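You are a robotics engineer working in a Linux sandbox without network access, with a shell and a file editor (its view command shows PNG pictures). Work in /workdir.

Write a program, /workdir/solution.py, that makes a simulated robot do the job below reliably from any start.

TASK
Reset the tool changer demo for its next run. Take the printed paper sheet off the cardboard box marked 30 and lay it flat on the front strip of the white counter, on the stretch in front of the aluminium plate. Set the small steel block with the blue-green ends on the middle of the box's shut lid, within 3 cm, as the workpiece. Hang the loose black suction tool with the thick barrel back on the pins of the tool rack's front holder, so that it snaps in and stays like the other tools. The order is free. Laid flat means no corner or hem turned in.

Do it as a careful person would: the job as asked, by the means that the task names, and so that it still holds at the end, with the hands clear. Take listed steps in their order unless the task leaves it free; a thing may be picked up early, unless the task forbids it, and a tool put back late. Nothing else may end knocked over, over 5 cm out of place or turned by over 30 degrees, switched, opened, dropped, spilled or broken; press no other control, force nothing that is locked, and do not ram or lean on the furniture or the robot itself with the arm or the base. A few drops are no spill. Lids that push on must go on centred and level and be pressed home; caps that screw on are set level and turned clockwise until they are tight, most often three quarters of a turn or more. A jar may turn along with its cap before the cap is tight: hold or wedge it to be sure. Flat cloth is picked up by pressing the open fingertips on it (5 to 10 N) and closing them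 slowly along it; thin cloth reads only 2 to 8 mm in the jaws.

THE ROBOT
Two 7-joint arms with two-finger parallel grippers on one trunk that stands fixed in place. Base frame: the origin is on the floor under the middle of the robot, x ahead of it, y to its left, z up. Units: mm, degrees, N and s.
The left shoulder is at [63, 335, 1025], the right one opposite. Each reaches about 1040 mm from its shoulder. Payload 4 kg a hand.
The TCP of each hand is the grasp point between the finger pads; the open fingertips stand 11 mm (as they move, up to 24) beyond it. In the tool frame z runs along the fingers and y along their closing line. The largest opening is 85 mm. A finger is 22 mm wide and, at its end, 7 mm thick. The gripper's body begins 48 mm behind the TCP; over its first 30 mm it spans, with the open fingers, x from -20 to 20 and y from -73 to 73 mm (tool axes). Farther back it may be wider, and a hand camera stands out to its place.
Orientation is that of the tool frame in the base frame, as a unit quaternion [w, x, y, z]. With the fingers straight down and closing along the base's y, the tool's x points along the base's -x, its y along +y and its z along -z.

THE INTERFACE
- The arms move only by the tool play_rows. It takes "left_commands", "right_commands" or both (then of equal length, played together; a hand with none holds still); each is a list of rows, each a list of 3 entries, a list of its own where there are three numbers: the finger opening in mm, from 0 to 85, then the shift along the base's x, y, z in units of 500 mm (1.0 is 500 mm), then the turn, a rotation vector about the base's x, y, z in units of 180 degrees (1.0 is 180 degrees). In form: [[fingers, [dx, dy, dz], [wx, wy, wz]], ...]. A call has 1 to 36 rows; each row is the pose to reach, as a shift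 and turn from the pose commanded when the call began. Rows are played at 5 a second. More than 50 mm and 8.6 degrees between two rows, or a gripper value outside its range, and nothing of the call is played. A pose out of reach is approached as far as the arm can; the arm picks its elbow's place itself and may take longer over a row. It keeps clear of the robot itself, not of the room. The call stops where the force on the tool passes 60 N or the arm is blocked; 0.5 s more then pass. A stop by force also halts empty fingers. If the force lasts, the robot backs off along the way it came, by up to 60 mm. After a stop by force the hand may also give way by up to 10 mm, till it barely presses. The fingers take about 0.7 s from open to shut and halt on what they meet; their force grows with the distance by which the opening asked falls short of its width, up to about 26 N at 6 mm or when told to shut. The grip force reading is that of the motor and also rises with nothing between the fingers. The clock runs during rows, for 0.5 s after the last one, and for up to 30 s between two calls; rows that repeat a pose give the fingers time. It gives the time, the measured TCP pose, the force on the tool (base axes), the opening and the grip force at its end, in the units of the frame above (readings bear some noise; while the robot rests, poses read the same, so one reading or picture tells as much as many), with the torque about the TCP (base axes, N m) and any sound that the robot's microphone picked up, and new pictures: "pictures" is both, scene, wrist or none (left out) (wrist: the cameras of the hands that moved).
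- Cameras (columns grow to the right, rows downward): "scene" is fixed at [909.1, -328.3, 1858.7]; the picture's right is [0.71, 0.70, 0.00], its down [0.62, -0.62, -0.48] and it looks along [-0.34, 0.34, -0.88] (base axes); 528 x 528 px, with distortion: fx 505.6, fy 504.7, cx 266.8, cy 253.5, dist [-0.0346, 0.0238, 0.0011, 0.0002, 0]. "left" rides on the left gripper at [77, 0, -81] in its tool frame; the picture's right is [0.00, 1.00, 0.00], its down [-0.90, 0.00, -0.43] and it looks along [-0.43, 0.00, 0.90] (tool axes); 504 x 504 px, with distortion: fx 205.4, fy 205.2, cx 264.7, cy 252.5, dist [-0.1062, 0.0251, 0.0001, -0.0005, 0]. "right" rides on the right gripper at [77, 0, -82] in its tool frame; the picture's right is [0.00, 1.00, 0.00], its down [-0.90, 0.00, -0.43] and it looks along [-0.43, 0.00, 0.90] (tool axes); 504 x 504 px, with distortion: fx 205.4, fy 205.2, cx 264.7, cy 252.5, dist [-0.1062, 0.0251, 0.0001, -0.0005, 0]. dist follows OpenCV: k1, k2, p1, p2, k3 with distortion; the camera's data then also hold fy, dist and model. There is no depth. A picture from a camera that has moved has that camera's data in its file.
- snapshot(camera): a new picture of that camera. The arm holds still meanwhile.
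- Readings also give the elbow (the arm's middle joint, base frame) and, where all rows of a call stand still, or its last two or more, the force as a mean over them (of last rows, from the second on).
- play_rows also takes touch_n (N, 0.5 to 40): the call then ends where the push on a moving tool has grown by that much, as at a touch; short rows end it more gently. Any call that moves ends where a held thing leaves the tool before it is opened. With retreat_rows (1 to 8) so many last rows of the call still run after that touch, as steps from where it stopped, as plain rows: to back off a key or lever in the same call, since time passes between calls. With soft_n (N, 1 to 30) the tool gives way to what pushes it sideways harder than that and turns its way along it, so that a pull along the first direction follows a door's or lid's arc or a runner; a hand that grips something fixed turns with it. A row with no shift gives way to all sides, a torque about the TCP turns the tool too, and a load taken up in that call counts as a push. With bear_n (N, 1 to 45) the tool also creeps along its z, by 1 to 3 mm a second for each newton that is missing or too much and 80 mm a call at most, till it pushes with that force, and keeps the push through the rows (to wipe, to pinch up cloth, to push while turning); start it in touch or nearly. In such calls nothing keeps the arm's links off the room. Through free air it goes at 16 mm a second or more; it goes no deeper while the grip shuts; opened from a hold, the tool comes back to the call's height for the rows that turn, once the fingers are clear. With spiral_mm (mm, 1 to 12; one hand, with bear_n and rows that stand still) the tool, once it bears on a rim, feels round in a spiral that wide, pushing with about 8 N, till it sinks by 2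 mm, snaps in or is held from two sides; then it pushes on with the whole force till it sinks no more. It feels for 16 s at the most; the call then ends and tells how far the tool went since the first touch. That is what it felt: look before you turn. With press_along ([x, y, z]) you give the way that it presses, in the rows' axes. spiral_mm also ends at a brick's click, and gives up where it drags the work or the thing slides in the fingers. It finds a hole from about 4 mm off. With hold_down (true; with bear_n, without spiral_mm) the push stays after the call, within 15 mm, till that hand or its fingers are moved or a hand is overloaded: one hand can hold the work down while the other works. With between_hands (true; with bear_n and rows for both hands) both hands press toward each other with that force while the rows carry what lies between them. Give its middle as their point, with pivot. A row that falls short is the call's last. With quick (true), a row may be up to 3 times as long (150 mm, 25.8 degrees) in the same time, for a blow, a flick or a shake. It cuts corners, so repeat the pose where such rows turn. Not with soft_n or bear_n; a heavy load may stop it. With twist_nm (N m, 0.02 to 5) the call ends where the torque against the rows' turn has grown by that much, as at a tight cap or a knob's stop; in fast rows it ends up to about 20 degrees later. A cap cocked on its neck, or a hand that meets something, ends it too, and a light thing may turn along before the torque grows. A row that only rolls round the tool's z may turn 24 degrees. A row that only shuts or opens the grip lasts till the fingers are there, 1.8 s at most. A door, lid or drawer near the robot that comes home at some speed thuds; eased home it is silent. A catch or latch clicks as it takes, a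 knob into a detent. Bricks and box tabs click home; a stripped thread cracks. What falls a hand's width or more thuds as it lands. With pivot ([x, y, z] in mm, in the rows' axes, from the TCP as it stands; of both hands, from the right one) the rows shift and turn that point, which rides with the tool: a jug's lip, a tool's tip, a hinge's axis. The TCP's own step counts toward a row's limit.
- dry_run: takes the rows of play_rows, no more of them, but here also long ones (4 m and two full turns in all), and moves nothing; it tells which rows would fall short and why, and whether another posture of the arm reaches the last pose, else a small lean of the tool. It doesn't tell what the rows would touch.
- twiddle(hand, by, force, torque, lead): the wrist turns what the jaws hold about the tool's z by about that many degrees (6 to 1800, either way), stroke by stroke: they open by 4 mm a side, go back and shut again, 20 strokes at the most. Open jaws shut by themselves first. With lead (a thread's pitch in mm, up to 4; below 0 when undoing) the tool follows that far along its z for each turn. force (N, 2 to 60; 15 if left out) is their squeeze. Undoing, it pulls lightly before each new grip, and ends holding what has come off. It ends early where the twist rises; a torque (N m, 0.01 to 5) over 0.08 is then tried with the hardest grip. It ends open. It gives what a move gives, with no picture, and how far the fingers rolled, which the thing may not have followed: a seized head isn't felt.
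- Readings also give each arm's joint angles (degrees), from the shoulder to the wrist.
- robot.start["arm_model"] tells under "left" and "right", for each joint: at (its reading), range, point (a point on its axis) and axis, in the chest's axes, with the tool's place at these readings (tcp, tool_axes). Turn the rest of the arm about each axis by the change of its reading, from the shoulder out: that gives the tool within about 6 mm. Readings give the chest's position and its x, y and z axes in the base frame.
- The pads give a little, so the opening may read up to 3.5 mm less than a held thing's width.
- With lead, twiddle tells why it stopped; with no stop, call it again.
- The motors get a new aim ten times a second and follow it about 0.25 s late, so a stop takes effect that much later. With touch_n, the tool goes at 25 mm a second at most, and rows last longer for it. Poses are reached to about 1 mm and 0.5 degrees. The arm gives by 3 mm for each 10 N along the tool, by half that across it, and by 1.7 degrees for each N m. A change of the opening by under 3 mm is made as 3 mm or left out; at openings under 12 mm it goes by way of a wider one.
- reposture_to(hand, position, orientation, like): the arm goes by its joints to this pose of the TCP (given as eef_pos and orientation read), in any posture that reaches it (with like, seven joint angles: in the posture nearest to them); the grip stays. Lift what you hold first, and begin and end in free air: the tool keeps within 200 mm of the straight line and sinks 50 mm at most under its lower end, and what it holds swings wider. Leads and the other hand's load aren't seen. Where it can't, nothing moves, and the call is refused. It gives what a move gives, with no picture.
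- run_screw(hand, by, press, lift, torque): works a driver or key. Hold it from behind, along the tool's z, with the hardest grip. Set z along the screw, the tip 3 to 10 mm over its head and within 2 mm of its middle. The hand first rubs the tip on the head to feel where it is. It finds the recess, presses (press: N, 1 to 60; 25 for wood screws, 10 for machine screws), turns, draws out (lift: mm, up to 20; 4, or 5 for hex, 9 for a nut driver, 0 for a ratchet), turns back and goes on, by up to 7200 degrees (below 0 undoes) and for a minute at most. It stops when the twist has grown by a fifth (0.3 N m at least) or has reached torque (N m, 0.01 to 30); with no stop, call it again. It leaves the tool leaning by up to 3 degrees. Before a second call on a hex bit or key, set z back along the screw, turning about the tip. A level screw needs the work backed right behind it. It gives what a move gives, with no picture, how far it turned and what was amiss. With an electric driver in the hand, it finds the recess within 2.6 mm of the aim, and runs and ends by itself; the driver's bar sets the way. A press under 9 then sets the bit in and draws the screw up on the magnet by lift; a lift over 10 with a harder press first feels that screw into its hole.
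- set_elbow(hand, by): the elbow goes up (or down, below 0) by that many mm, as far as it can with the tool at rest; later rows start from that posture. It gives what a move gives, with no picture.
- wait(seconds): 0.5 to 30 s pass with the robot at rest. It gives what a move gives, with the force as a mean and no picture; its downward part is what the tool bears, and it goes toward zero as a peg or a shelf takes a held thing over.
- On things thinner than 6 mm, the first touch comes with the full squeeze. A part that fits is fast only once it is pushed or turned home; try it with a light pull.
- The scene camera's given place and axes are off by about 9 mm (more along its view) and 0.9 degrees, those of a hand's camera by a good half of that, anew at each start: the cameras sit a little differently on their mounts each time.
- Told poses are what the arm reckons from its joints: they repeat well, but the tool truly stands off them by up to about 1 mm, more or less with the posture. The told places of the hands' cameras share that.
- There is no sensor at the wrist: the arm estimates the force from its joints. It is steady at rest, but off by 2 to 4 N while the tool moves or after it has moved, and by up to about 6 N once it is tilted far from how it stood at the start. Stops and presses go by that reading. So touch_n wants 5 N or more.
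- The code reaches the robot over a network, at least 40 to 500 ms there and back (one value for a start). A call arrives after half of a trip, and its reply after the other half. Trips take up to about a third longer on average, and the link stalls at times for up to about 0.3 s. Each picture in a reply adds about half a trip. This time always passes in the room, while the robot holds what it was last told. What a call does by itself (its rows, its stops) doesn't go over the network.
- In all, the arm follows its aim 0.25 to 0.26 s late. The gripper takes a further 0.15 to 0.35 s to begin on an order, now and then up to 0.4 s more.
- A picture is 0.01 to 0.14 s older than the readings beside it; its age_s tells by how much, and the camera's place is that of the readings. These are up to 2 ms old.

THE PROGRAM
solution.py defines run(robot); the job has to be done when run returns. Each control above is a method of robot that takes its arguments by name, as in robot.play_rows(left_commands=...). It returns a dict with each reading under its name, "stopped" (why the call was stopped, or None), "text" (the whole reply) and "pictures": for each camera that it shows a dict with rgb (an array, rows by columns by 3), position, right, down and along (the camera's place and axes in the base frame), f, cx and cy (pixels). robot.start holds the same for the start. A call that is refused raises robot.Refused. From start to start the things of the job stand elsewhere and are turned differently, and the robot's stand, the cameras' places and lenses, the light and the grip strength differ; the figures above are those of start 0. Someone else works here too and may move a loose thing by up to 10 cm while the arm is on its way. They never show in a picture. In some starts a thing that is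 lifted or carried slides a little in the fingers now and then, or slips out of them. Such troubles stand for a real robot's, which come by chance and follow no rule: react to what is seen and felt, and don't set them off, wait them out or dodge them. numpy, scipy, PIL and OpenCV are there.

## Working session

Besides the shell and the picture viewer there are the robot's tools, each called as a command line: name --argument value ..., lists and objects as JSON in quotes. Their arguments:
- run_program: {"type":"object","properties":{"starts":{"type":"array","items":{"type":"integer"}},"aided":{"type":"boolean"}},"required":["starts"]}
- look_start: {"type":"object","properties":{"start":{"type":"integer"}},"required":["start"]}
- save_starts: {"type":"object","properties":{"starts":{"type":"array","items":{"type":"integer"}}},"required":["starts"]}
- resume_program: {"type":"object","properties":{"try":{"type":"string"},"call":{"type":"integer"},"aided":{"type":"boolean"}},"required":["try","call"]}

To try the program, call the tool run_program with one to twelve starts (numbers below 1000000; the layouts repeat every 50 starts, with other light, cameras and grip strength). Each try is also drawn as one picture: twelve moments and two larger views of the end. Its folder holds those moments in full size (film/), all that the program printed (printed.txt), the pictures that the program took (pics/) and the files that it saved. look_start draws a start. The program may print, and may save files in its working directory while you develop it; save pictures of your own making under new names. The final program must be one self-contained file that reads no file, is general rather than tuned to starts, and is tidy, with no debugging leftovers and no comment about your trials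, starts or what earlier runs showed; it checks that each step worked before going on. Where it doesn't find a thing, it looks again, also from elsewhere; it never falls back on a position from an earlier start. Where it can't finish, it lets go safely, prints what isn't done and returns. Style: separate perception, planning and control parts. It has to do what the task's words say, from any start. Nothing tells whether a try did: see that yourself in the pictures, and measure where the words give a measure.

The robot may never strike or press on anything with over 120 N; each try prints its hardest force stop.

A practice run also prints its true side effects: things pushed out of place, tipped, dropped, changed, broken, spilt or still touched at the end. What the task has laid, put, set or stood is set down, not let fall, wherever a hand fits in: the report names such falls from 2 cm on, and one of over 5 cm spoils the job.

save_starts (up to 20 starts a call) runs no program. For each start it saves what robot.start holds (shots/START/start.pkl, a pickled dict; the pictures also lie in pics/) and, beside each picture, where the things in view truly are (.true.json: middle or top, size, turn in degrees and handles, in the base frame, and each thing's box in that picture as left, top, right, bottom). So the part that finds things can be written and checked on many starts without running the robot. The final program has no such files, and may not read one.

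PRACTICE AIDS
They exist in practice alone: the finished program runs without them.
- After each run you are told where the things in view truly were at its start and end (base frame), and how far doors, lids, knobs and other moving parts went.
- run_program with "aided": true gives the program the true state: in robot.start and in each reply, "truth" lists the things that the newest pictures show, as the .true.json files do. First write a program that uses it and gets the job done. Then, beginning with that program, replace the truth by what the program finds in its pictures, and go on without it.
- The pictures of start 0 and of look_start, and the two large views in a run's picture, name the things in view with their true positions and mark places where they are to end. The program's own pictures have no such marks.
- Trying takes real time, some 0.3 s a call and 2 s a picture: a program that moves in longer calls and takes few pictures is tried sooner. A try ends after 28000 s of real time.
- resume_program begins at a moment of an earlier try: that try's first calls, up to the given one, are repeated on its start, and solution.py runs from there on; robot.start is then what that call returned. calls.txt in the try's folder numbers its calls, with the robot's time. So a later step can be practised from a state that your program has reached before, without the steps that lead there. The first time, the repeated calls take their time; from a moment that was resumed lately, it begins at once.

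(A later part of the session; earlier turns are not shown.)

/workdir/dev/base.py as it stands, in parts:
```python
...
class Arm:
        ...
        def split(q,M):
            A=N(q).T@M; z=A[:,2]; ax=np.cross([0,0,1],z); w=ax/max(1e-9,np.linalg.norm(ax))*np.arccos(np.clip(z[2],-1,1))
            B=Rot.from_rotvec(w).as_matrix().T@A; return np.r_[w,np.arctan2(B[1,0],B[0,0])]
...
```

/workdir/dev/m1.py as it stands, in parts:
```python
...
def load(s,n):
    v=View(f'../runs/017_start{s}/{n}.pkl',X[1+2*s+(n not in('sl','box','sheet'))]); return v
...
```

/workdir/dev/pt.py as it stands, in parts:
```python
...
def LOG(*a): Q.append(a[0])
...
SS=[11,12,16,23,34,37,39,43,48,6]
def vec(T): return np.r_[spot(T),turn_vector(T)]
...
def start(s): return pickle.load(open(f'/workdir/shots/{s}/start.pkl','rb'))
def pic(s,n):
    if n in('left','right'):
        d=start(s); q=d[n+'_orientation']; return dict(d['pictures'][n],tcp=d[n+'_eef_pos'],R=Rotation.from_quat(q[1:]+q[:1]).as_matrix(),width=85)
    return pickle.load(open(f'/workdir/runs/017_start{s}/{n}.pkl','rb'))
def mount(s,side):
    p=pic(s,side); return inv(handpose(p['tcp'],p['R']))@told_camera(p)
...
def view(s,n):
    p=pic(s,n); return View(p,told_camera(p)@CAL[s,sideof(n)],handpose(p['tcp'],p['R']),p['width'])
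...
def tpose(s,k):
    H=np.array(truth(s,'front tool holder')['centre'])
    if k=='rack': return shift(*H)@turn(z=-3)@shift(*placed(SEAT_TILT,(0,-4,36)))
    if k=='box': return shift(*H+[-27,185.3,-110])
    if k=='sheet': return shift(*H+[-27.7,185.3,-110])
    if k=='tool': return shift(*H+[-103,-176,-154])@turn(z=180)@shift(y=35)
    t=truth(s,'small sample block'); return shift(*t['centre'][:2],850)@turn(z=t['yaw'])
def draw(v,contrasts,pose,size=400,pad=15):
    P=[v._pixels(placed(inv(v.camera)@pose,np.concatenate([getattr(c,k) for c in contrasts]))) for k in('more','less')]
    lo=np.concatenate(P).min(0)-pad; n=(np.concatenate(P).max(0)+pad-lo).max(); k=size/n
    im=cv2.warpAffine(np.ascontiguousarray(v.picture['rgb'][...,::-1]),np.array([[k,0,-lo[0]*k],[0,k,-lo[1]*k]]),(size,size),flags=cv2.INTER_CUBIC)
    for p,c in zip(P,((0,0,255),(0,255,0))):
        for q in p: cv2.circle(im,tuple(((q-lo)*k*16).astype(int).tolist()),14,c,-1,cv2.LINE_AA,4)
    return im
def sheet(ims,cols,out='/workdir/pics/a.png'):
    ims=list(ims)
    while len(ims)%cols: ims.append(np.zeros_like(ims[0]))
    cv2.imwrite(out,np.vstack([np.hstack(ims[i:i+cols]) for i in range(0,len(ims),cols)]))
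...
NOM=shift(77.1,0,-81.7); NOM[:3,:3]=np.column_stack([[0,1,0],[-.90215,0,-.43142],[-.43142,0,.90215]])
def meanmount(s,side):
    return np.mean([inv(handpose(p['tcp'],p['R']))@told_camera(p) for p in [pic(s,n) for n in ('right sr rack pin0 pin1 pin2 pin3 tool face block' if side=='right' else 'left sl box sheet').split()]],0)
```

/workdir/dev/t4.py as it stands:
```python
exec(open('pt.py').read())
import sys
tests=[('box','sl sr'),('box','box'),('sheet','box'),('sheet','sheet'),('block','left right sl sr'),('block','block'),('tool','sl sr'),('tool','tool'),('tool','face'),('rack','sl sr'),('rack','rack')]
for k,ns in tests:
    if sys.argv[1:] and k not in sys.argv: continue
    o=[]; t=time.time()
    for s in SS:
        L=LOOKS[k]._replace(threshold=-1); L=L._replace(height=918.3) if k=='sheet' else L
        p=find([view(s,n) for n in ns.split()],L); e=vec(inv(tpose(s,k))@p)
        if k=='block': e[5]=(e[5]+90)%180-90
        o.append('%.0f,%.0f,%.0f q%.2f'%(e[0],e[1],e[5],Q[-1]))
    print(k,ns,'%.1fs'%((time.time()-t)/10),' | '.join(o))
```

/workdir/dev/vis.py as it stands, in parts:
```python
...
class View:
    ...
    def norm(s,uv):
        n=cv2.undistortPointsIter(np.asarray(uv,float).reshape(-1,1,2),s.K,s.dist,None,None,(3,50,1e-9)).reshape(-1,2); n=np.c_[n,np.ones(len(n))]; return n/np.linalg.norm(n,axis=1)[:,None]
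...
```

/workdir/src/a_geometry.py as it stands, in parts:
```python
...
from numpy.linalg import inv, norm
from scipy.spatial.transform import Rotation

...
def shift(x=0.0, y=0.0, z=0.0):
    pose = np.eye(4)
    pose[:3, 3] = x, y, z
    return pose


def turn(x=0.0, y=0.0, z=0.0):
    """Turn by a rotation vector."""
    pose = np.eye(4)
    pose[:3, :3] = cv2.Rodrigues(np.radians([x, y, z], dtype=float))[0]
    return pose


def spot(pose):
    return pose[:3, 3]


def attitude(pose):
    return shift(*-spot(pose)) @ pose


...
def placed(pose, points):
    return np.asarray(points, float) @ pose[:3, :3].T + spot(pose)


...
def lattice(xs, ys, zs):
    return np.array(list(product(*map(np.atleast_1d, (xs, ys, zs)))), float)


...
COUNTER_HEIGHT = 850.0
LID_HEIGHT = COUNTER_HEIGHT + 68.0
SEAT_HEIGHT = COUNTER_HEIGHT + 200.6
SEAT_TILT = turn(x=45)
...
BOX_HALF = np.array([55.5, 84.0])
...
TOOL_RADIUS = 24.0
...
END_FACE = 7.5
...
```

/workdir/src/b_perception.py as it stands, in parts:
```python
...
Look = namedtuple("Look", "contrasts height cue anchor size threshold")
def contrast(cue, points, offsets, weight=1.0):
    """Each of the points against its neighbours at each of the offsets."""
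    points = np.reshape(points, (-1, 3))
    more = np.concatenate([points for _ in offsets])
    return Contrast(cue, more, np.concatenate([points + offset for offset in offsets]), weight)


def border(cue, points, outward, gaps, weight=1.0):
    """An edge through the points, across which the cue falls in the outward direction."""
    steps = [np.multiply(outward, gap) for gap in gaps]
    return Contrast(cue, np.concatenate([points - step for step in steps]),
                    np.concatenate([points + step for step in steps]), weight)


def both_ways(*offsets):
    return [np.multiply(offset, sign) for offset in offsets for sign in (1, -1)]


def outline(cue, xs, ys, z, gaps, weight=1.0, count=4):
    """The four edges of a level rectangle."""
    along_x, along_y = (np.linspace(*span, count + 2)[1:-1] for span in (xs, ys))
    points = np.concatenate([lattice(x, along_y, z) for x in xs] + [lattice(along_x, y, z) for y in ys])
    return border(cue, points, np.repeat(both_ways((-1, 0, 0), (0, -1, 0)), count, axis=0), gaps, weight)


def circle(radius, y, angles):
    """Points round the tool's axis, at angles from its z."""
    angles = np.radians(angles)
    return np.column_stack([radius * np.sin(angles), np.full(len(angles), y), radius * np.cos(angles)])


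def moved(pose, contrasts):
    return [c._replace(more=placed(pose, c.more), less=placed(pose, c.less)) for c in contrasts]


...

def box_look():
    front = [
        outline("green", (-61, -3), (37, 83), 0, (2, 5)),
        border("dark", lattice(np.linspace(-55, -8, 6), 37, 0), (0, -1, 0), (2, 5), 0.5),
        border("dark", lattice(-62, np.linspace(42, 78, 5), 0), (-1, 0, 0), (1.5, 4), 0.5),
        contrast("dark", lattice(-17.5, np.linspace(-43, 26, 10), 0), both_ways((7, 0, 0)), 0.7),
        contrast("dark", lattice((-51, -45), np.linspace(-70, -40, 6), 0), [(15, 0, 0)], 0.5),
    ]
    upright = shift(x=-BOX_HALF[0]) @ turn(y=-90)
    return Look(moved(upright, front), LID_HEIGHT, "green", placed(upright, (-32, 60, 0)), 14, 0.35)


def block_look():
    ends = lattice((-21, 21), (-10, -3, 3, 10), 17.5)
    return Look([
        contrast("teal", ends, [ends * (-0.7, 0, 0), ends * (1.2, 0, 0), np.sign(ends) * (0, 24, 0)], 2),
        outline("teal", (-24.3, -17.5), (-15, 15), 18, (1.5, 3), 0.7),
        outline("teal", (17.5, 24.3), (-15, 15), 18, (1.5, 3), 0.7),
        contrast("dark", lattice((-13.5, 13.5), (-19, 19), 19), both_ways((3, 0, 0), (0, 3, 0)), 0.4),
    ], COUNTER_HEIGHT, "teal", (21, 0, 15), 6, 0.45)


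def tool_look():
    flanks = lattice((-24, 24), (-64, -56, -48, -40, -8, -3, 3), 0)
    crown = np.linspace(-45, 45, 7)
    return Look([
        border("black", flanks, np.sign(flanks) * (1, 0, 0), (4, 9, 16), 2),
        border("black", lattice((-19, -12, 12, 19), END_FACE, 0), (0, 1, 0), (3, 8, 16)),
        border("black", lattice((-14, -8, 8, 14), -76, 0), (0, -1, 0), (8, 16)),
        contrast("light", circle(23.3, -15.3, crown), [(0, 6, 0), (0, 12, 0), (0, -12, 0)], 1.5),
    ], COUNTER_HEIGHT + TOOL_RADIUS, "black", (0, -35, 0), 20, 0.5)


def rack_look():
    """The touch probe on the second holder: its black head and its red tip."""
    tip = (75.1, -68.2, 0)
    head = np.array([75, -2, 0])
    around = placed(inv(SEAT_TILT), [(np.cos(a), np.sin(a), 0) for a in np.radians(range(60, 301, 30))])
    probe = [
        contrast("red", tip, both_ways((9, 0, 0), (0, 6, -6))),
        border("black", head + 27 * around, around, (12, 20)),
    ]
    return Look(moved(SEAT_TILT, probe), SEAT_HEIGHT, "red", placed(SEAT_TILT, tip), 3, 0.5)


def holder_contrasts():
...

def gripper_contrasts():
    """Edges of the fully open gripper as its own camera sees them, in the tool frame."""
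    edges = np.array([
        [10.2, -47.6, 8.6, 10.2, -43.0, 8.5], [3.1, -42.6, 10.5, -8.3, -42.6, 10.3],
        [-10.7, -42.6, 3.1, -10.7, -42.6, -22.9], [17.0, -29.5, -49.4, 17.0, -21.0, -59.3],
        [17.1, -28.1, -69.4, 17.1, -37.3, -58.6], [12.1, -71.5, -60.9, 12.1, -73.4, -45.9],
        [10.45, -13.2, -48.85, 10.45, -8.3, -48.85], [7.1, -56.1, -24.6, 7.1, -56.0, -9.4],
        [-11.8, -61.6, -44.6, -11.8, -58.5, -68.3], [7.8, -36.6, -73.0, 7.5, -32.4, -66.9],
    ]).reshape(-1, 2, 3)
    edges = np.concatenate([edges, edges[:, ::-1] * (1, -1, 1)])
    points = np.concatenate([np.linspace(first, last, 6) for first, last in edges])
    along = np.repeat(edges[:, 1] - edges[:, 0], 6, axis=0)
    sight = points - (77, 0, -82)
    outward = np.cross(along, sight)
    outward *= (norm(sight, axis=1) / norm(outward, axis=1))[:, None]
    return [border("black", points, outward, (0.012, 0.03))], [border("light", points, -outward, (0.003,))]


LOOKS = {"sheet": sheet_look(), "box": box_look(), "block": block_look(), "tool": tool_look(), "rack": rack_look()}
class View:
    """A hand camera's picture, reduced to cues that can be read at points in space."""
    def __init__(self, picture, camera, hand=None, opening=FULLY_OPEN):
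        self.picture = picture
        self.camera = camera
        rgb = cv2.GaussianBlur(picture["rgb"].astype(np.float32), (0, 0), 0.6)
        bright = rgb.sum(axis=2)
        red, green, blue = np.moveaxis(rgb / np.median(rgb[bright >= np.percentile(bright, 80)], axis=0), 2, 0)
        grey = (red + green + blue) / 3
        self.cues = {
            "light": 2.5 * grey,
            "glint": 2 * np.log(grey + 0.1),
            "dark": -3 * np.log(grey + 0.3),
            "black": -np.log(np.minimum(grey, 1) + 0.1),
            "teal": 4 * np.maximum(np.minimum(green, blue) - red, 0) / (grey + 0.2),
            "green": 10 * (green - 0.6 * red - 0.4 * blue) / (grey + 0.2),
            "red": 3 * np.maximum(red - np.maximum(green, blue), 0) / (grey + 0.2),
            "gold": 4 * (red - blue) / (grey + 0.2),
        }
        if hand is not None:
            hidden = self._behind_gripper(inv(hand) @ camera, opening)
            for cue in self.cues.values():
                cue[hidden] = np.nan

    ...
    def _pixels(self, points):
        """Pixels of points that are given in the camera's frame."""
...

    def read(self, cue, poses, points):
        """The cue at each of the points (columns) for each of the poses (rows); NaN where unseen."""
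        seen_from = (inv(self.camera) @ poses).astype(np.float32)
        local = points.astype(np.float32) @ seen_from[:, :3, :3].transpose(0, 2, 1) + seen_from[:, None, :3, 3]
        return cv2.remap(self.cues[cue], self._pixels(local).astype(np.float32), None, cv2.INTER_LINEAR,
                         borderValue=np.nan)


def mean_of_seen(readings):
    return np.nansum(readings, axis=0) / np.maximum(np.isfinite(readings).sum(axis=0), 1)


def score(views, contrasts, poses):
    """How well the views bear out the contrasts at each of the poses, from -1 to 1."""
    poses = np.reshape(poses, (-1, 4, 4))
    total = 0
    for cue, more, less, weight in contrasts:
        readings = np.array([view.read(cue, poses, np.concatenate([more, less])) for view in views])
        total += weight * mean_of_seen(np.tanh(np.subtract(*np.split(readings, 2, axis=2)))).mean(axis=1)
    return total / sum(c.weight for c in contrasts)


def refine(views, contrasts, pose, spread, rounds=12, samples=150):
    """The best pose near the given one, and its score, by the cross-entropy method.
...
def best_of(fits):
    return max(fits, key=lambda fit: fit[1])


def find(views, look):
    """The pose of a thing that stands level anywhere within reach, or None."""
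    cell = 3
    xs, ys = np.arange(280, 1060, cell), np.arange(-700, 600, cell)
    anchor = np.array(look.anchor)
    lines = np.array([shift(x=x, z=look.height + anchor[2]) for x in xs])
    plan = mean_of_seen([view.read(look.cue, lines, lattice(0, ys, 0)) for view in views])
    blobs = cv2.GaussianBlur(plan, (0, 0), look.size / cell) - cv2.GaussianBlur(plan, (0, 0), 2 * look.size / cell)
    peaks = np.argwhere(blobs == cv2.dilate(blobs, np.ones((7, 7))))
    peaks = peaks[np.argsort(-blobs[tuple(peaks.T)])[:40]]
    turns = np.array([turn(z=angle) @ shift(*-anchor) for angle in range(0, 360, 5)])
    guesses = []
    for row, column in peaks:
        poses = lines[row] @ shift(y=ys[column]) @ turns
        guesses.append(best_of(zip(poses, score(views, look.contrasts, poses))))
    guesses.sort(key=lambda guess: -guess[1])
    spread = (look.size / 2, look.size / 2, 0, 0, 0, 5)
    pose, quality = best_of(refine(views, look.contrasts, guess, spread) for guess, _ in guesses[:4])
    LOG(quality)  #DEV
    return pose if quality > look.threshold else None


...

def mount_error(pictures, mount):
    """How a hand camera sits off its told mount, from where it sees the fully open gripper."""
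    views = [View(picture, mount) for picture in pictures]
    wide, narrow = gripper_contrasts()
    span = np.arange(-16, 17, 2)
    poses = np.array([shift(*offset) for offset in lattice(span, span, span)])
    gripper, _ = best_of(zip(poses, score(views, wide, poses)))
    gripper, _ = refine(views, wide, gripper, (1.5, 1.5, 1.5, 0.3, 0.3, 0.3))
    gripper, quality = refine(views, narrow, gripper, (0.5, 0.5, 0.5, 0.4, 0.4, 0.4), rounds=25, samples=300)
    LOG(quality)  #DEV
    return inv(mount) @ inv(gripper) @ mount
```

```bash
cd /workdir/dev; cat > t5.py <<'E'
exec(open('pt.py').read())
def col(v,T,P):
    rgb=cv2.GaussianBlur(v.picture['rgb'].astype(np.float32),(0,0),.6); b=rgb.sum(2); rgb=rgb/np.median(rgb[b>=np.percentile(b,80)],axis=0)
    uv=v._pixels(placed(inv(v.camera)@T,P)).round().astype(int); return '%2d,%2d,%2d'%tuple(100*rgb[uv[:,1],uv[:,0]].mean(0))
ims=[]
for s in SS:
    B=tpose(s,'box'); K=tpose(s,'block'); P=lattice(-55.5,(45,60,75),(-6,-56)); E=lattice((-21,21),(-8,0,8),17.5)
    print(s,'panel',[col(view(s,n),B,P) for n in('sl','sr','box')],'face',col(view(s,'box'),B,lattice(-55.5,(0,20),-40)),'ink',col(view(s,'box'),B,[(-11,37,0)]),'teal',[col(view(s,n),K,E) for n in('sr','block')],
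      'true q',['%.2f'%refine([view(s,n) for n in ns.split()],LOOKS[k].contrasts,tpose(s,k),(2,2,0,0,0,2))[1] for k,ns in (('box','sl sr'),('box','box'),('block','sl'),('block','sr'),('block','right'),('tool','sr'),('tool','face'))])
for s in (11,23,34,43):
    ims+=[draw(view(s,'sl'),LOOKS['box'].contrasts,tpose(s,'box'),300),draw(view(s,'sr'),LOOKS['block'].contrasts[:1],tpose(s,'block'),300,5),draw(view(s,'sr'),LOOKS['tool'].contrasts,tpose(s,'tool'),300,5),draw(view(s,'sr'),LOOKS['rack'].contrasts,tpose(s,'rack'),300),draw(view(s,'rack'),LOOKS['rack'].contrasts,tpose(s,'rack'),300,40)]
sheet(ims,5)
E
python3 t5.py
```

```text
11 panel ['30,34,30', '43,45,42', '36,39,36'] face 73,68,65 ink 22,37,33 teal ['42,53,57', '28,44,50'] true q ['0.38', '0.51', '0.40', '0.37', '0.00', '0.63', '0.70']
12 panel ['38,43,38', '46,48,46', '31,35,33'] face 68,65,64 ink 21,38,35 teal ['40,51,55', '27,45,51'] true q ['0.38', '0.57', '0.52', '0.41', '0.33', '0.64', '0.68']
16 panel ['40,43,40', '52,51,47', '36,38,35'] face 73,67,64 ink 23,38,34 teal ['53,63,67', '27,44,50'] true q ['0.41', '0.57', '0.49', '0.27', '0.47', '0.71', '0.71']
23 panel ['33,34,30', '38,41,38', '39,36,32'] face 86,70,66 ink 31,41,37 teal ['35,48,53', '35,52,57'] true q ['0.43', '0.54', '0.31', '0.52', '0.32', '0.74', '0.71']
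34 panel ['27,32,29', '46,45,41', '34,36,34'] face 74,67,65 ink 22,37,33 teal ['40,48,52', '28,44,49'] true q ['0.48', '0.55', '0.30', '0.33', '0.20', '0.69', '0.70']
37 panel ['46,47,43', '47,49,44', '36,38,35'] face 76,71,67 ink 21,37,32 teal ['29,36,37', '28,46,53'] true q ['0.34', '0.51', '0.00', '0.11', '0.46', '0.70', '0.72']
39 panel ['41,42,36', '64,62,54', '38,38,34'] face 80,73,66 ink 25,39,33 teal ['47,55,55', '32,46,51'] true q ['0.33', '0.54', '0.35', '0.28', '0.15', '0.67', '0.71']
43 panel ['42,42,36', '55,55,49', '41,39,35'] face 85,72,66 ink 26,38,33 teal ['43,51,53', '27,44,50'] true q ['0.35', '0.56', '0.13', '0.32', '0.31', '0.68', '0.69']
48 panel ['30,35,32', '44,47,44', '33,37,35'] face 70,67,65 ink 19,35,31 teal ['34,47,51', '31,48,54'] true q ['0.40', '0.52', '0.28', '0.46', '0.44', '0.71', '0.70']
6 panel ['37,36,32', '42,42,37', '39,39,36'] face 78,70,66 ink 26,39,34 teal ['43,53,56', '39,55,61'] true q ['0.41', '0.47', '0.27', '0.33', '0.06', '0.67', '0.71']
```

View /workdir/pics/a.png

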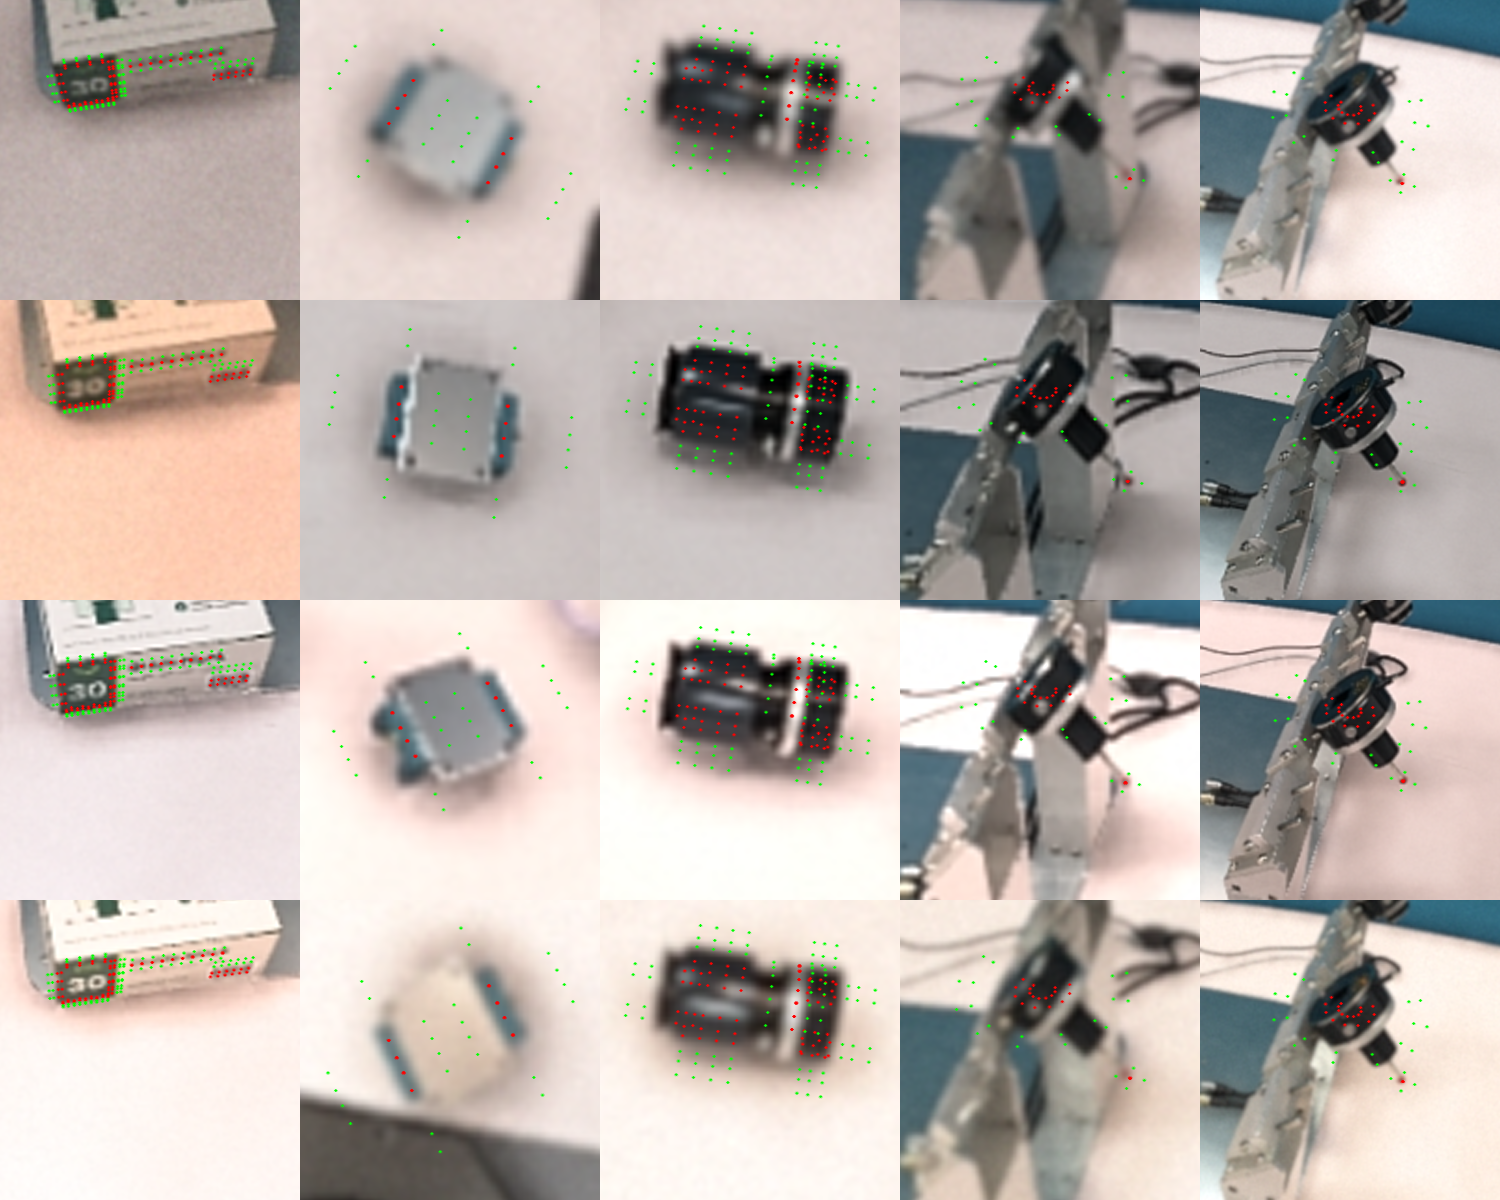

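```bash
cd /workdir/dev; python3 - <<'E'
import re
p='../src/b_perception.py'; s=open(p).read()
def sub(name,new):
    global s
    m=re.search(r'^def %s\(.*?(?=^\S)'%name,s[:],re.S|re.M); i=m.start(); j=re.search(r'\n\n\n',s[i:]).end()+i
    s=s[:i]+new.strip('\n')+'\n\n\n'+s[j:]
sub('box_look','''
def box_look():
    """The box's front: the dark panel with the white 30, the name and the bar code."""
    panel = lattice((-56, -47, -20, -6), (42, 60, 78), 0)
    front = [
        contrast("dark", panel, [(0, -45, 0)]),
        contrast("green", panel, [(0, -45, 0)], 0.5),
        contrast("light", lattice((-41, -35, -29), (49, 56, 65), 0), [(-15, 0, 0), (26, 0, 0)]),
        border("dark", lattice(np.linspace(-55, -8, 6), 37, 0), (0, -1, 0), (2, 5)),
        border("dark", lattice(-62, np.linspace(42, 78, 5), 0), (-1, 0, 0), (2, 6)),
        contrast("dark", lattice(-17.5, np.linspace(-43, 26, 10), 0), [(10, 0, 0), (-21, 0, 0)]),
        contrast("dark", lattice((-47, -41), np.linspace(-68, -42, 6), 0), [(0, 30, 0), (34, 0, 0)], 0.5),
    ]
    upright = shift(x=-BOX_HALF[0]) @ turn(y=-90)
    return Look(moved(upright, front), LID_HEIGHT, "dark", placed(upright, (-32, 60, 0)), 14, 0.25)
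''')
sub('block_look','''
def block_look():
    end = lattice(21, (-10, -3, 3, 10), 17.5)
    one_end = [
        contrast("teal", end, [(-12, 0, 0), (22, 0, -12)]),
        contrast("teal", end, [np.sign(end) * (0, 22, 0)], 0.5),
        outline("teal", (17.5, 24.3), (-15, 15), 18, (2, 3.3), 0.5),
        contrast("bare", lattice((-25, 0, 25), 42, 0), [(21, 0, 17.5) - lattice((-25, 0, 25), 42, 0)], 0.5),
        contrast("bare", end * (2.2, 3, 0), [end * (-1.2, -2, 1)], 0.5),
    ]
    return Look(one_end + moved(turn(z=180), one_end), COUNTER_HEIGHT, "teal", (21, 0, 15), 6, 0.35)
''')
sub('tool_look','''
def tool_look():
    flank = lattice(24, (-64, -56, -48, -40, -6, -1, 4), 0)
    return Look([
        border("black", flank, (1, 0, 0), (4, 9, 16)),
        border("black", flank * (-1, 1, 1), (-1, 0, 0), (4, 9, 16)),
        border("black", lattice((-19, -12, 12, 19), END_FACE, 0), (0, 1, 0), (3, 8, 14)),
        border("black", lattice((-14, -8, 8, 14), -76, 0), (0, -1, 0), (8, 16)),
        contrast("light", circle(23.3, -12.8, np.linspace(-45, 45, 7)), both_ways((0, 6, 0), (0, 12, 0)), 1.5),
    ], COUNTER_HEIGHT + TOOL_RADIUS, "black", (0, -40, 0), 20, 0.5)
''')
sub('rack_look','''
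def rack_look():
    """The touch probe on the second holder: its black head, black stem and red tip."""
    tip = (75, -68.2, 0)
    around = placed(inv(SEAT_TILT), [(np.cos(a), np.sin(a), 0) for a in np.radians(range(60, 301, 30))])
    probe = [
        contrast("red", tip, both_ways((9, 0, 0), (0, 6, -6))),
        border("black", (75, -2, 0) + 27 * around, around, (12, 20)),
        contrast("black", lattice(75, (-44, -39, -34), (-4, 0, 4)), both_ways((0, 0, 16)) + [(0, -18, 0)]),
    ]
    return Look(moved(SEAT_TILT, probe), SEAT_HEIGHT, "red", placed(SEAT_TILT, tip), 3, 0.5)
''')
sub('gripper_contrasts','''
def gripper_edges(eye):
    """Points on the fully open gripper's outline, and the way off it across the line of sight."""
    edges = np.array([
        [10.2, -47.6, 8.6, 10.2, -43.0, 8.5], [3.1, -42.6, 10.5, -8.3, -42.6, 10.3],
        [-10.7, -42.6, 3.1, -10.7, -42.6, -22.9], [17.0, -29.5, -49.4, 17.0, -21.0, -59.3],
        [17.1, -28.1, -69.4, 17.1, -37.3, -58.6], [12.1, -71.5, -60.9, 12.1, -73.4, -45.9],
        [10.45, -13.2, -48.85, 10.45, -8.3, -48.85], [7.1, -56.1, -24.6, 7.1, -56.0, -9.4],
        [-11.8, -61.6, -44.6, -11.8, -58.5, -68.3],
    ]).reshape(-1, 2, 3)
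    edges = np.concatenate([edges, edges[:, ::-1] * (1, -1, 1)])
    points = np.concatenate([np.linspace(first, last, 8) for first, last in edges])
    outward = np.cross(np.repeat(edges[:, 1] - edges[:, 0], 8, axis=0), points - eye)
    return points, outward * (norm(points - eye, axis=1) / norm(outward, axis=1))[:, None]
''')
sub('score','''
def score(views, contrasts, poses):
    """How well the views bear out all the contrasts at each of the poses, from 0 to 1."""
    poses = np.reshape(poses, (-1, 4, 4))
    total = 0
    for cue, more, less, weight in contrasts:
        readings = np.array([view.read(cue, poses, np.concatenate([more, less])) for view in views])
        found = mean_of_seen(np.tanh(np.subtract(*np.split(readings, 2, axis=2)))).mean(axis=1)
        total += weight * np.log((found + np.hypot(found, 0.1)) / 2)
    return np.exp(total / sum(c.weight for c in contrasts))
''')
sub('mount_error','''
def true_mount(pictures, told_mount):
    """Where a camera truly sits on its hand, from where it sees the fully open gripper."""
    views = [View(picture, told_mount) for picture in pictures]
    points, outward = gripper_edges(spot(told_mount))
    outward /= pictures[0]["f"]
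    span = np.arange(-16, 17, 2)
    poses = np.array([shift(*offset) for offset in lattice(span, span, span)])
    silhouette = [border("black", points, outward, (2.5, 6))]
    rough, _ = refine(views, silhouette, best_of(zip(poses, score(views, silhouette, poses)))[0], (1, 1, 1, 0, 0, 0))

    def gripper(fit):
        return rough @ shift(*fit[:3]) @ turn(*fit[3:6])

    def misfit(fit):
        """Pixels between model and edges; the last unknown is how far blur fattens the outline."""
        across = np.sum((views[0].pixels(placed(gripper(fit), points)) - edges) * normals, axis=1)
        return np.append(weights * (across - fit[6]), 0.5 * fit[3:])

    fit = np.zeros(7)
    for reach in (4, 2, 1.5):
        steps = np.arange(-reach, reach, 0.1)
        scans = np.concatenate(points[:, None] + steps[:, None] * outward[:, None])
        light = mean_of_seen([view.read("light", gripper(fit)[None], scans) for view in views]).reshape(len(points), -1)
        slopes = gaussian_filter1d(light, 5, order=1, mode="nearest")
        steepest = slopes.argmax(axis=1)
        weights = np.clip(40 * slopes.max(axis=1) - 0.3, 0, 1)
        edge_points = points + steps[steepest, None] * outward
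        edges = views[0].pixels(placed(gripper(fit), edge_points))
        normals = views[0].pixels(placed(gripper(fit), edge_points + outward)) - edges
        fit = least_squares(misfit, fit, loss="cauchy", f_scale=0.3).x
    LOG(fit[6])  #DEV
    return inv(gripper(fit)) @ told_mount
''')
s=s.replace('''            "teal": 4 *''','''            "bare": 1.5 * np.clip(5 * (grey - 0.55), 0, 1) * np.clip(3 - 20 * np.abs(red - blue), 0, 1),
            "teal": 6 *''')
s=s.replace('''    def read(self, cue''','''    def pixels(self, points):
        return self._pixels(placed(inv(self.camera), points))

    def read(self, cue''')
s=s.replace('''[:40]]
    turns = np.array([turn(z=angle) @ shift(*-anchor) for angle in range(0, 360, 5)])''','''[:60]]
    jitter = np.random.default_rng(0).normal(0, look.size / 3, (480, 2))
    turns = np.array([shift(*offset) @ turn(z=0.75 * k) @ shift(*-anchor) for k, offset in enumerate(jitter)])''')
s=s.replace('guesses[:4]','guesses[:6]')
open(p,'w').write(s)
p='../src/a_geometry.py'; s=open(p).read()
s=s.replace('from scipy.spatial','from scipy.ndimage import gaussian_filter1d\nfrom scipy.optimize import least_squares\nfrom scipy.spatial'); open(p,'w').write(s)
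E
cat > ed.py <<'E'
import re
class F:
    def __init__(s,n):
        import glob; s.p=glob.glob('/workdir/src/%s_*.py'%n)[0]; s.s=open(s.p).read()
    def save(s): open(s.p,'w').write(s.s)
    def fn(s,new):
        new=new.strip('\n'); m=re.match(r'( *)(def|class) (\w+)',new); ind=m.group(1)
        hits=list(re.finditer(r'^%s(def|class) %s\b'%(ind,m.group(3)),s.s,re.M)); assert len(hits)==1,(m.group(3),len(hits))
        i=hits[0].start(); e=re.search(r'\n+(?= {0,%d}\S|\Z)'%len(ind),s.s[i:]); s.s=s.s[:i]+new+s.s[i+e.start():]; s.save()
    def r(s,a,b,n=1):
        assert s.s.count(a)==n,(a,s.s.count(a)); s.s=s.s.replace(a,b); s.save()
E
python3 - <<'E'
from ed import F
f=F('b')
f.fn('''
def true_mount(pictures, told_mount):
    """Where a camera truly sits on its hand, from where it sees the fully open gripper."""
    views = [View(picture, told_mount) for picture in pictures]
    eye, focal = spot(told_mount), pictures[0]["f"]
    span = np.arange(-16, 17, 2)
    poses = np.array([shift(*offset) for offset in lattice(span, span, span)])
    silhouette = [border("black", *gripper_edges(eye), (2.5 / focal, 6 / focal))]
    rough, _ = refine(views, silhouette, poses[score(views, silhouette, poses).argmax()], (1, 1, 1, 0, 0, 0))

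    def outline_at(fit):
        gripper = rough @ shift(*fit[:3]) @ turn(*fit[3:6])
        points, outward = gripper_edges(placed(inv(gripper), eye))
        return placed(gripper, points), placed(attitude(gripper), outward) / focal

    def misfit(fit, edges, weights):
        """Pixels between outline and edges; the last unknown is how far blur fattens the gripper."""
        points, outward = outline_at(fit)
        across = np.sum((edges - points) * outward, axis=1) / np.sum(outward * outward, axis=1)
        return np.append(weights * (across - fit[6]), 0.5 * fit[3:])

    fit = np.zeros(7)
    for reach in (4, 2.5, 2):
        points, outward = outline_at(fit)
        scans = points[:, None] + np.arange(-reach, reach, 0.1)[:, None] * outward[:, None]
        light = mean_of_seen([view.read("light", np.eye(4)[None], np.concatenate(scans)) for view in views])
        slopes = gaussian_filter1d(light.reshape(len(points), -1), 4, order=1, mode="nearest")
        edges = scans[np.arange(len(points)), slopes.argmax(axis=1)]
        weights = np.clip(40 * slopes.max(axis=1) - 0.3, 0, 1)
        fit = least_squares(misfit, fit, loss="cauchy", f_scale=0.25, args=(edges, weights)).x
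    LOG(fit[6])  #DEV
    return inv(rough @ shift(*fit[:3]) @ turn(*fit[3:6])) @ told_mount
''')
f.r('''    def pixels(self, points):
        return self._pixels(placed(inv(self.camera), points))

''','')
E
cat > t1.py <<'E'
exec(open('pt.py').read())
X=np.load('X2.npy'); D=[]; D2=[]
for s in SS:
    for side,ns in (('left',['left','sl']),('right',['right','sr'])):
        M=true_mount([pic(s,n) for n in ns],mount(s,side)); CAL[s,side]=inv(meanmount(s,side))@M
        D.append(vec(inv(NOM)@M)-X[1+2*s+(side=='right'),:6])
        D2.append(vec(inv(M)@true_mount([pic(s,n) for n in (['tool','rack','pin0','pin3'] if side=='right' else ['box'])],NOM)))
for D in D,D2: print(np.mean(D,0),np.std(D,0),np.abs(D).max(0),min(Q))
pickle.dump(CAL,open('cal.pkl','wb'))
D=np.array([vec(inv(NOM)@true_mount([pic(s,k)],NOM)) for s in range(50) for k in('left','right')]); print(D.mean(0),D.std(0)); D-=X[1:,:6]
print(np.mean(D,0),np.std(D,0),np.abs(D).max(0),min(Q)); i=np.abs(D).max(1).argmax(); print(i,D[i],X[i+1])
E
python3 t1.py; python3 t4.py
```

```text
box sl sr 0.3s -54,-637,-91 q0.24 | 3,5,-1 q0.38 | 174,300,178 q0.35 | -116,111,-172 q0.36 | 1,-0,0 q0.48 | 274,424,7 q0.35 | 219,-678,2 q0.25 | -19,-636,-91 q0.27 | -116,113,-173 q0.33 | 1,-1,0 q0.41
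box box 0.1s 198,304,164 q0.42 | 213,301,163 q0.38 | 313,316,3 q0.38 | 195,381,170 q0.37 | 305,46,43 q0.29 | 296,450,13 q0.41 | 201,304,173 q0.39 | 2,0,0 q0.56 | -117,111,-173 q0.42 | 190,280,161 q0.37
sheet box 0.1s 1,1,0 q0.76 | 1,3,-1 q0.81 | 2,2,-0 q0.80 | 0,1,0 q0.72 | -1,1,0 q0.81 | -1,1,0 q0.72 | 1,1,-0 q0.77 | 1,1,-0 q0.76 | -0,1,0 q0.75 | -0,0,0 q0.70
sheet sheet 0.1s -0,0,0 q0.76 | 0,3,-1 q0.77 | 1,2,-0 q0.76 | -0,1,0 q0.72 | -0,1,-0 q0.78 | -0,1,0 q0.74 | 0,1,-0 q0.72 | 0,1,-0 q0.77 | -0,0,0 q0.71 | 0,0,0 q0.73
block left right sl sr 0.4s -1,-2,1 q0.33 | 13,253,-5 q0.23 | 1,0,-0 q0.42 | 262,-66,-62 q0.34 | -61,263,87 q0.31 | 1,1,0 q0.37 | -175,-170,-16 q0.30 | 335,-213,45 q0.30 | 2,0,1 q0.37 | 67,-666,44 q0.28
block block 0.1s -0,1,-0 q0.70 | 0,0,0 q0.76 | 1,0,-0 q0.78 | -0,-0,0 q0.71 | -0,-1,-0 q0.73 | -1,0,1 q0.76 | 0,-1,-0 q0.67 | 0,0,0 q0.73 | 1,-1,1 q0.76 | 1,-0,1 q0.69
tool sl sr 0.2s -1,3,-3 q0.57 | -1,2,-2 q0.45 | 0,1,-4 q0.65 | 1,1,-4 q0.65 | 1,1,-3 q0.60 | -2,-66,177 q0.45 | 2,2,-5 q0.63 | 2,1,-4 q0.62 | 23,-5,-29 q0.52 | 2,3,-2 q0.59
tool tool 0.1s -1,1,-2 q0.79 | 0,2,-2 q0.81 | 0,2,-2 q0.83 | 0,2,-2 q0.82 | -0,2,-2 q0.82 | 0,2,-3 q0.81 | -0,2,-3 q0.79 | -1,1,-2 q0.80 | -0,1,-2 q0.83 | 0,2,-2 q0.82
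tool face 0.1s 3,-58,-175 q0.58 | -5,-29,170 q0.52 | -2,-60,-179 q0.57 | -6,-30,168 q0.58 | 1,-61,-177 q0.56 | -1,-60,177 q0.57 | 1,3,-4 q0.71 | 1,-61,-178 q0.55 | 5,-31,-170 q0.55 | 2,-60,-176 q0.56
rack sl sr 0.1s 3,6,-3 q0.42 | 9,7,-4 q0.41 | 30,29,-26 q0.54 | 15,609,-136 q0.51 | 7,9,-7 q0.50 | 10,15,-11 q0.46 | 30,616,-133 q0.49 | 33,612,-134 q0.49 | 5,8,-4 q0.51 | 7,11,-8 q0.47
rack rack 0.1s -4,-9,8 q0.63 | -2,-5,3 q0.68 | -3,-5,3 q0.78 | 9,13,-11 q0.80 | -2,-4,2 q0.74 | 11,14,-12 q0.73 | 11,12,-11 q0.62 | -2,-5,4 q0.65 | -9,-18,13 q0.75 | -4,-6,4 q0.77Traceback (most recent call last):
  File "<stdin>", line 84, in <module>
  File "<stdin>", line 5, in sub
AttributeError: 'NoneType' object has no attribute 'start'
Traceback (most recent call last):
  File "<stdin>", line 3, in <module>
  File "/workdir/dev/ed.py", line 8, in fn
    hits=list(re.finditer(r'^%s(def|class) %s\b'%(ind,m.group(3)),s.s,re.M)); assert len(hits)==1,(m.group(3),len(hits))
                                                                                     ^^^^^^^^^^^^
AssertionError: ('true_mount', 0)
Traceback (most recent call last):
  File "/workdir/dev/t1.py", line 5, in <module>
    M=true_mount([pic(s,n) for n in ns],mount(s,side)); CAL[s,side]=inv(meanmount(s,side))@M
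      ^^^^^^^^^^
NameError: name 'true_mount' is not defined
```

```bash
cd /workdir/dev; python3 - <<'E'
from ed import F
f=F('b')
f.r('def gripper_contrasts','def gripper_edges'); f.r('def mount_error','def true_mount')
f.fn('''
def box_look():
    """The box's front: the dark panel with the white 30, the name and the bar code."""
    panel = lattice((-56, -47, -20, -6), (42, 60, 78), 0)
    front = [
        contrast("dark", panel, [(0, -45, 0)]),
        contrast("green", panel, [(0, -45, 0)], 0.5),
        contrast("light", lattice((-41, -35, -29), (49, 56, 65), 0), [(-15, 0, 0), (26, 0, 0)]),
        border("dark", lattice(np.linspace(-55, -8, 6), 37, 0), (0, -1, 0), (2, 5)),
        border("dark", lattice(-62, np.linspace(42, 78, 5), 0), (-1, 0, 0), (2, 6)),
        contrast("dark", lattice(-17.5, np.linspace(-43, 26, 10), 0), [(10, 0, 0), (-21, 0, 0)]),
        contrast("dark", lattice((-47, -41), np.linspace(-68, -42, 6), 0), [(0, 30, 0), (34, 0, 0)], 0.5),
    ]
    upright = shift(x=-BOX_HALF[0]) @ turn(y=-90)
    return Look(moved(upright, front), LID_HEIGHT, "dark", placed(upright, (-32, 60, 0)), 14, 0.25)
''')
f.fn('''
def block_look():
    end = lattice(21, (-10, -3, 3, 10), 17.5)
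    one_end = [
        contrast("teal", end, [(-12, 0, 0), (22, 0, -12)]),
        contrast("teal", end, [np.sign(end) * (0, 22, 0)], 0.5),
        outline("teal", (17.5, 24.3), (-15, 15), 18, (2, 3.3), 0.5),
        Contrast("bare", lattice((-24, -8, 8, 24), 44, 5), end, 0.5),
        Contrast("bare", lattice(46, (-30, -10, 10, 30), 5), end, 0.5),
    ]
    return Look(one_end + moved(turn(z=180), one_end), COUNTER_HEIGHT, "teal", (21, 0, 15), 6, 0.35)
''')
f.fn('''
def tool_look():
    flank = lattice(24, (-64, -56, -48, -40, -6, -1, 4), 0)
    return Look([
        border("black", flank, (1, 0, 0), (4, 9, 16)),
        border("black", flank * (-1, 1, 1), (-1, 0, 0), (4, 9, 16)),
        border("black", lattice((-19, -12, 12, 19), END_FACE, 0), (0, 1, 0), (3, 8, 14)),
        border("black", lattice((-14, -8, 8, 14), -76, 0), (0, -1, 0), (8, 16)),
        contrast("light", circle(23.3, -12.8, np.linspace(-45, 45, 7)), both_ways((0, 6, 0), (0, 12, 0)), 1.5),
    ], COUNTER_HEIGHT + TOOL_RADIUS, "black", (0, -40, 0), 20, 0.5)
''')
f.fn('''
def rack_look():
    """The touch probe on the second holder: its black head, black stem and red tip."""
    tip = (75, -68.2, 0)
    around = placed(inv(SEAT_TILT), [(np.cos(a), np.sin(a), 0) for a in np.radians(range(60, 301, 30))])
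    probe = [
        contrast("red", tip, both_ways((9, 0, 0), (0, 6, -6))),
        border("black", (75, -2, 0) + 27 * around, around, (12, 20)),
        contrast("black", lattice(75, (-44, -39, -34), (-4, 0, 4)), both_ways((0, 0, 16)) + [(0, -18, 0)]),
    ]
    return Look(moved(SEAT_TILT, probe), SEAT_HEIGHT, "red", placed(SEAT_TILT, tip), 3, 0.5)
''')
f.fn('''
def gripper_edges(eye):
    """Points on the fully open gripper's outline, and the way off it across the line of sight."""
    edges = np.array([
        [10.2, -47.6, 8.6, 10.2, -43.0, 8.5], [3.1, -42.6, 10.5, -8.3, -42.6, 10.3],
        [-10.7, -42.6, 3.1, -10.7, -42.6, -22.9], [17.0, -29.5, -49.4, 17.0, -21.0, -59.3],
        [17.1, -28.1, -69.4, 17.1, -37.3, -58.6], [12.1, -71.5, -60.9, 12.1, -73.4, -45.9],
        [10.45, -13.2, -48.85, 10.45, -8.3, -48.85], [7.1, -56.1, -24.6, 7.1, -56.0, -9.4],
        [-11.8, -61.6, -44.6, -11.8, -58.5, -68.3],
    ]).reshape(-1, 2, 3)
    edges = np.concatenate([edges, edges[:, ::-1] * (1, -1, 1)])
    points = np.concatenate([np.linspace(first, last, 8) for first, last in edges])
    outward = np.cross(np.repeat(edges[:, 1] - edges[:, 0], 8, axis=0), points - eye)
    return points, outward * (norm(points - eye, axis=1) / norm(outward, axis=1))[:, None]
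''')
f.fn('''
def score(views, contrasts, poses):
    """How well the views bear out all the contrasts at each of the poses, from 0 to 1."""
    poses = np.reshape(poses, (-1, 4, 4))
    total = 0
    for cue, more, less, weight in contrasts:
        readings = np.array([view.read(cue, poses, np.concatenate([more, less])) for view in views])
        found = mean_of_seen(np.tanh(np.subtract(*np.split(readings, 2, axis=2)))).mean(axis=1)
        total += weight * np.log((found + np.hypot(found, 0.1)) / 2)
    return np.exp(total / sum(c.weight for c in contrasts))
''')
f.fn('''
def true_mount(pictures, told_mount):
    """Where a camera truly sits on its hand, from where it sees the fully open gripper."""
    views = [View(picture, told_mount) for picture in pictures]
    eye, focal = spot(told_mount), pictures[0]["f"]
    span = np.arange(-16, 17, 2)
    poses = np.array([shift(*offset) for offset in lattice(span, span, span)])
    silhouette = [border("black", *gripper_edges(eye), (2.5 / focal, 6 / focal))]
    rough, _ = refine(views, silhouette, poses[score(views, silhouette, poses).argmax()], (1, 1, 1, 0, 0, 0))

    def outline_at(fit):
        gripper = rough @ shift(*fit[:3]) @ turn(*fit[3:6])
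        points, outward = gripper_edges(placed(inv(gripper), eye))
        return placed(gripper, points), placed(attitude(gripper), outward) / focal

    def misfit(fit, edges, weights):
        """Pixels between outline and edges; the last unknown is how far blur fattens the gripper."""
        points, outward = outline_at(fit)
        across = np.sum((edges - points) * outward, axis=1) / np.sum(outward * outward, axis=1)
        return np.append(weights * (across - fit[6]), 0.5 * fit[3:])

    fit = np.zeros(7)
    for reach in (4, 2.5, 2):
        points, outward = outline_at(fit)
        scans = points[:, None] + np.arange(-reach, reach, 0.1)[:, None] * outward[:, None]
        light = mean_of_seen([view.read("light", np.eye(4)[None], np.concatenate(scans)) for view in views])
        slopes = gaussian_filter1d(light.reshape(len(points), -1), 4, order=1, mode="nearest")
        edges = scans[np.arange(len(points)), slopes.argmax(axis=1)]
        weights = np.clip(40 * slopes.max(axis=1) - 0.3, 0, 1)
        fit = least_squares(misfit, fit, loss="cauchy", f_scale=0.25, args=(edges, weights)).x
    LOG(fit[6])  #DEV
    return inv(rough @ shift(*fit[:3]) @ turn(*fit[3:6])) @ told_mount
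''')
f.r('''            "teal": 4 *''','''            "bare": 1.5 * np.clip(5 * (grey - 0.55), 0, 1) * np.clip(3 - 20 * np.abs(red - blue), 0, 1),
            "teal": 6 *''')
f.r('''[:40]]
    turns = np.array([turn(z=angle) @ shift(*-anchor) for angle in range(0, 360, 5)])''','''[:60]]
    jitter = np.random.default_rng(0).normal(0, look.size / 3, (360, 2))
    turns = np.array([shift(*offset) @ turn(z=angle) @ shift(*-anchor) for angle, offset in enumerate(jitter)])''')
f.r('guesses[:4]','guesses[:6]'); f.r('-15.3','-12.8')
F('a').r('from scipy.spatial','from scipy.ndimage import gaussian_filter1d\nfrom scipy.optimize import least_squares\nfrom scipy.spatial')
E
python3 t1.py && python3 t4.py
```

```text
[-0.06  0.09 -0.03  0.06  0.03 -0.  ] [0.2  0.04 0.02 0.03 0.09 0.04] [0.87 0.24 0.06 0.15 0.37 0.13] -0.2821655258486904
[-0.   -0.04  0.01 -0.03 -0.   -0.  ] [0.1  0.06 0.04 0.04 0.04 0.02] [0.27 0.2  0.1  0.13 0.09 0.05] -0.2821655258486904
[-0.31  0.9   0.09  0.05 -0.01  0.03] [3.64 2.78 5.83 0.32 0.31 0.29]
[-0.03  0.1  -0.05  0.07  0.01 -0.  ] [0.11 0.1  0.04 0.08 0.05 0.03] [0.89 1.01 0.38 0.82 0.38 0.16] -0.3619946807493225
28 [-0.02  1.01 -0.38  0.82  0.19  0.16] [10.17 -4.72  8.01 -0.7   0.19 -0.02 -1.09]
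box sl sr 0.6s 0,-0,0 q0.44 | 2,-0,1 q0.43 | 1,0,0 q0.47 | 1,-0,0 q0.51 | 0,-1,0 q0.54 | -0,-0,0 q0.39 | 1,-1,0 q0.42 | 1,0,0 q0.44 | 1,1,0 q0.49 | 1,-1,0 q0.48
box box 0.4s 0,1,0 q0.59 | 1,1,-0 q0.63 | 2,1,0 q0.65 | 1,0,0 q0.62 | -1,-0,0 q0.61 | -1,-0,0 q0.56 | 1,1,0 q0.62 | 1,1,0 q0.65 | 0,-0,-0 q0.58 | -0,-0,0 q0.55
sheet box 0.3s 0,1,-0 q0.70 | 1,1,-0 q0.76 | 2,2,-0 q0.75 | 0,1,-0 q0.63 | -1,1,0 q0.77 | -2,1,0 q0.65 | 2,1,-0 q0.69 | 1,1,-0 q0.69 | -0,1,-0 q0.66 | -1,1,0 q0.62
sheet sheet 0.3s -0,1,-0 q0.71 | 1,2,-0 q0.75 | 1,2,-0 q0.73 | 0,1,-0 q0.67 | -0,1,-0 q0.74 | -1,1,-0 q0.67 | 1,1,-0 q0.69 | 0,1,-0 q0.73 | -1,0,0 q0.67 | -0,0,-0 q0.68
block left right sl sr 1.6s -1,-2,1 q0.66 | 1,-1,1 q0.58 | 1,-1,0 q0.73 | -1,-2,-1 q0.60 | 1,1,0 q0.54 | 1,1,-1 q0.61 | -1,0,0 q0.58 | -0,-0,1 q0.54 | 2,1,-1 q0.63 | -1,-2,-2 q0.53
block block 0.4s -0,1,-0 q0.88 | 1,-0,0 q0.70 | 1,0,-0 q0.92 | 0,-0,1 q0.88 | -0,-1,0 q0.87 | -1,-0,1 q0.92 | 0,-0,-0 q0.88 | -0,-0,1 q0.81 | 1,-1,-1 q0.90 | 1,-1,0 q0.86
tool sl sr 0.6s 1,-1,-2 q0.59 | 1,1,-4 q0.62 | 1,-0,-5 q0.68 | 1,-1,-3 q0.66 | 1,-1,-3 q0.62 | 4,-1,-5 q0.59 | 3,-0,-6 q0.63 | 3,-2,-6 q0.63 | 1,-2,-2 q0.63 | 2,0,-3 q0.60
tool tool 0.3s -0,-1,-2 q0.77 | 1,0,-1 q0.79 | 0,0,-2 q0.80 | 0,0,-2 q0.80 | 0,0,-2 q0.79 | 1,0,-2 q0.78 | 0,0,-2 q0.77 | 0,-1,-2 q0.79 | 0,-0,-2 q0.81 | 0,1,-2 q0.80
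tool face 0.3s 3,-53,-175 q0.49 | -3,-27,172 q0.48 | -7,-27,166 q0.50 | -6,-28,167 q0.55 | -7,-28,167 q0.50 | -6,-26,166 q0.53 | 4,-53,-171 q0.49 | -4,-29,171 q0.50 | -4,-29,171 q0.51 | -4,-27,171 q0.51
rack sl sr 0.3s -9,-15,11 q0.47 | -4,-10,7 q0.47 | -6,-13,9 q0.54 | -5,-11,8 q0.50 | 2,5,-4 q0.50 | 7,12,-8 q0.42 | -5,-11,8 q0.48 | -0,1,1 q0.49 | 3,6,-3 q0.51 | 4,7,-5 q0.49
rack rack 0.2s -3,-8,7 q0.70 | -3,-5,3 q0.73 | -3,-5,4 q0.80 | 1,3,-3 q0.80 | 12,14,-12 q0.76 | 1,3,-2 q0.76 | 8,11,-9 q0.68 | -2,-6,4 q0.71 | -9,-17,12 q0.79 | -4,-6,4 q0.80
```

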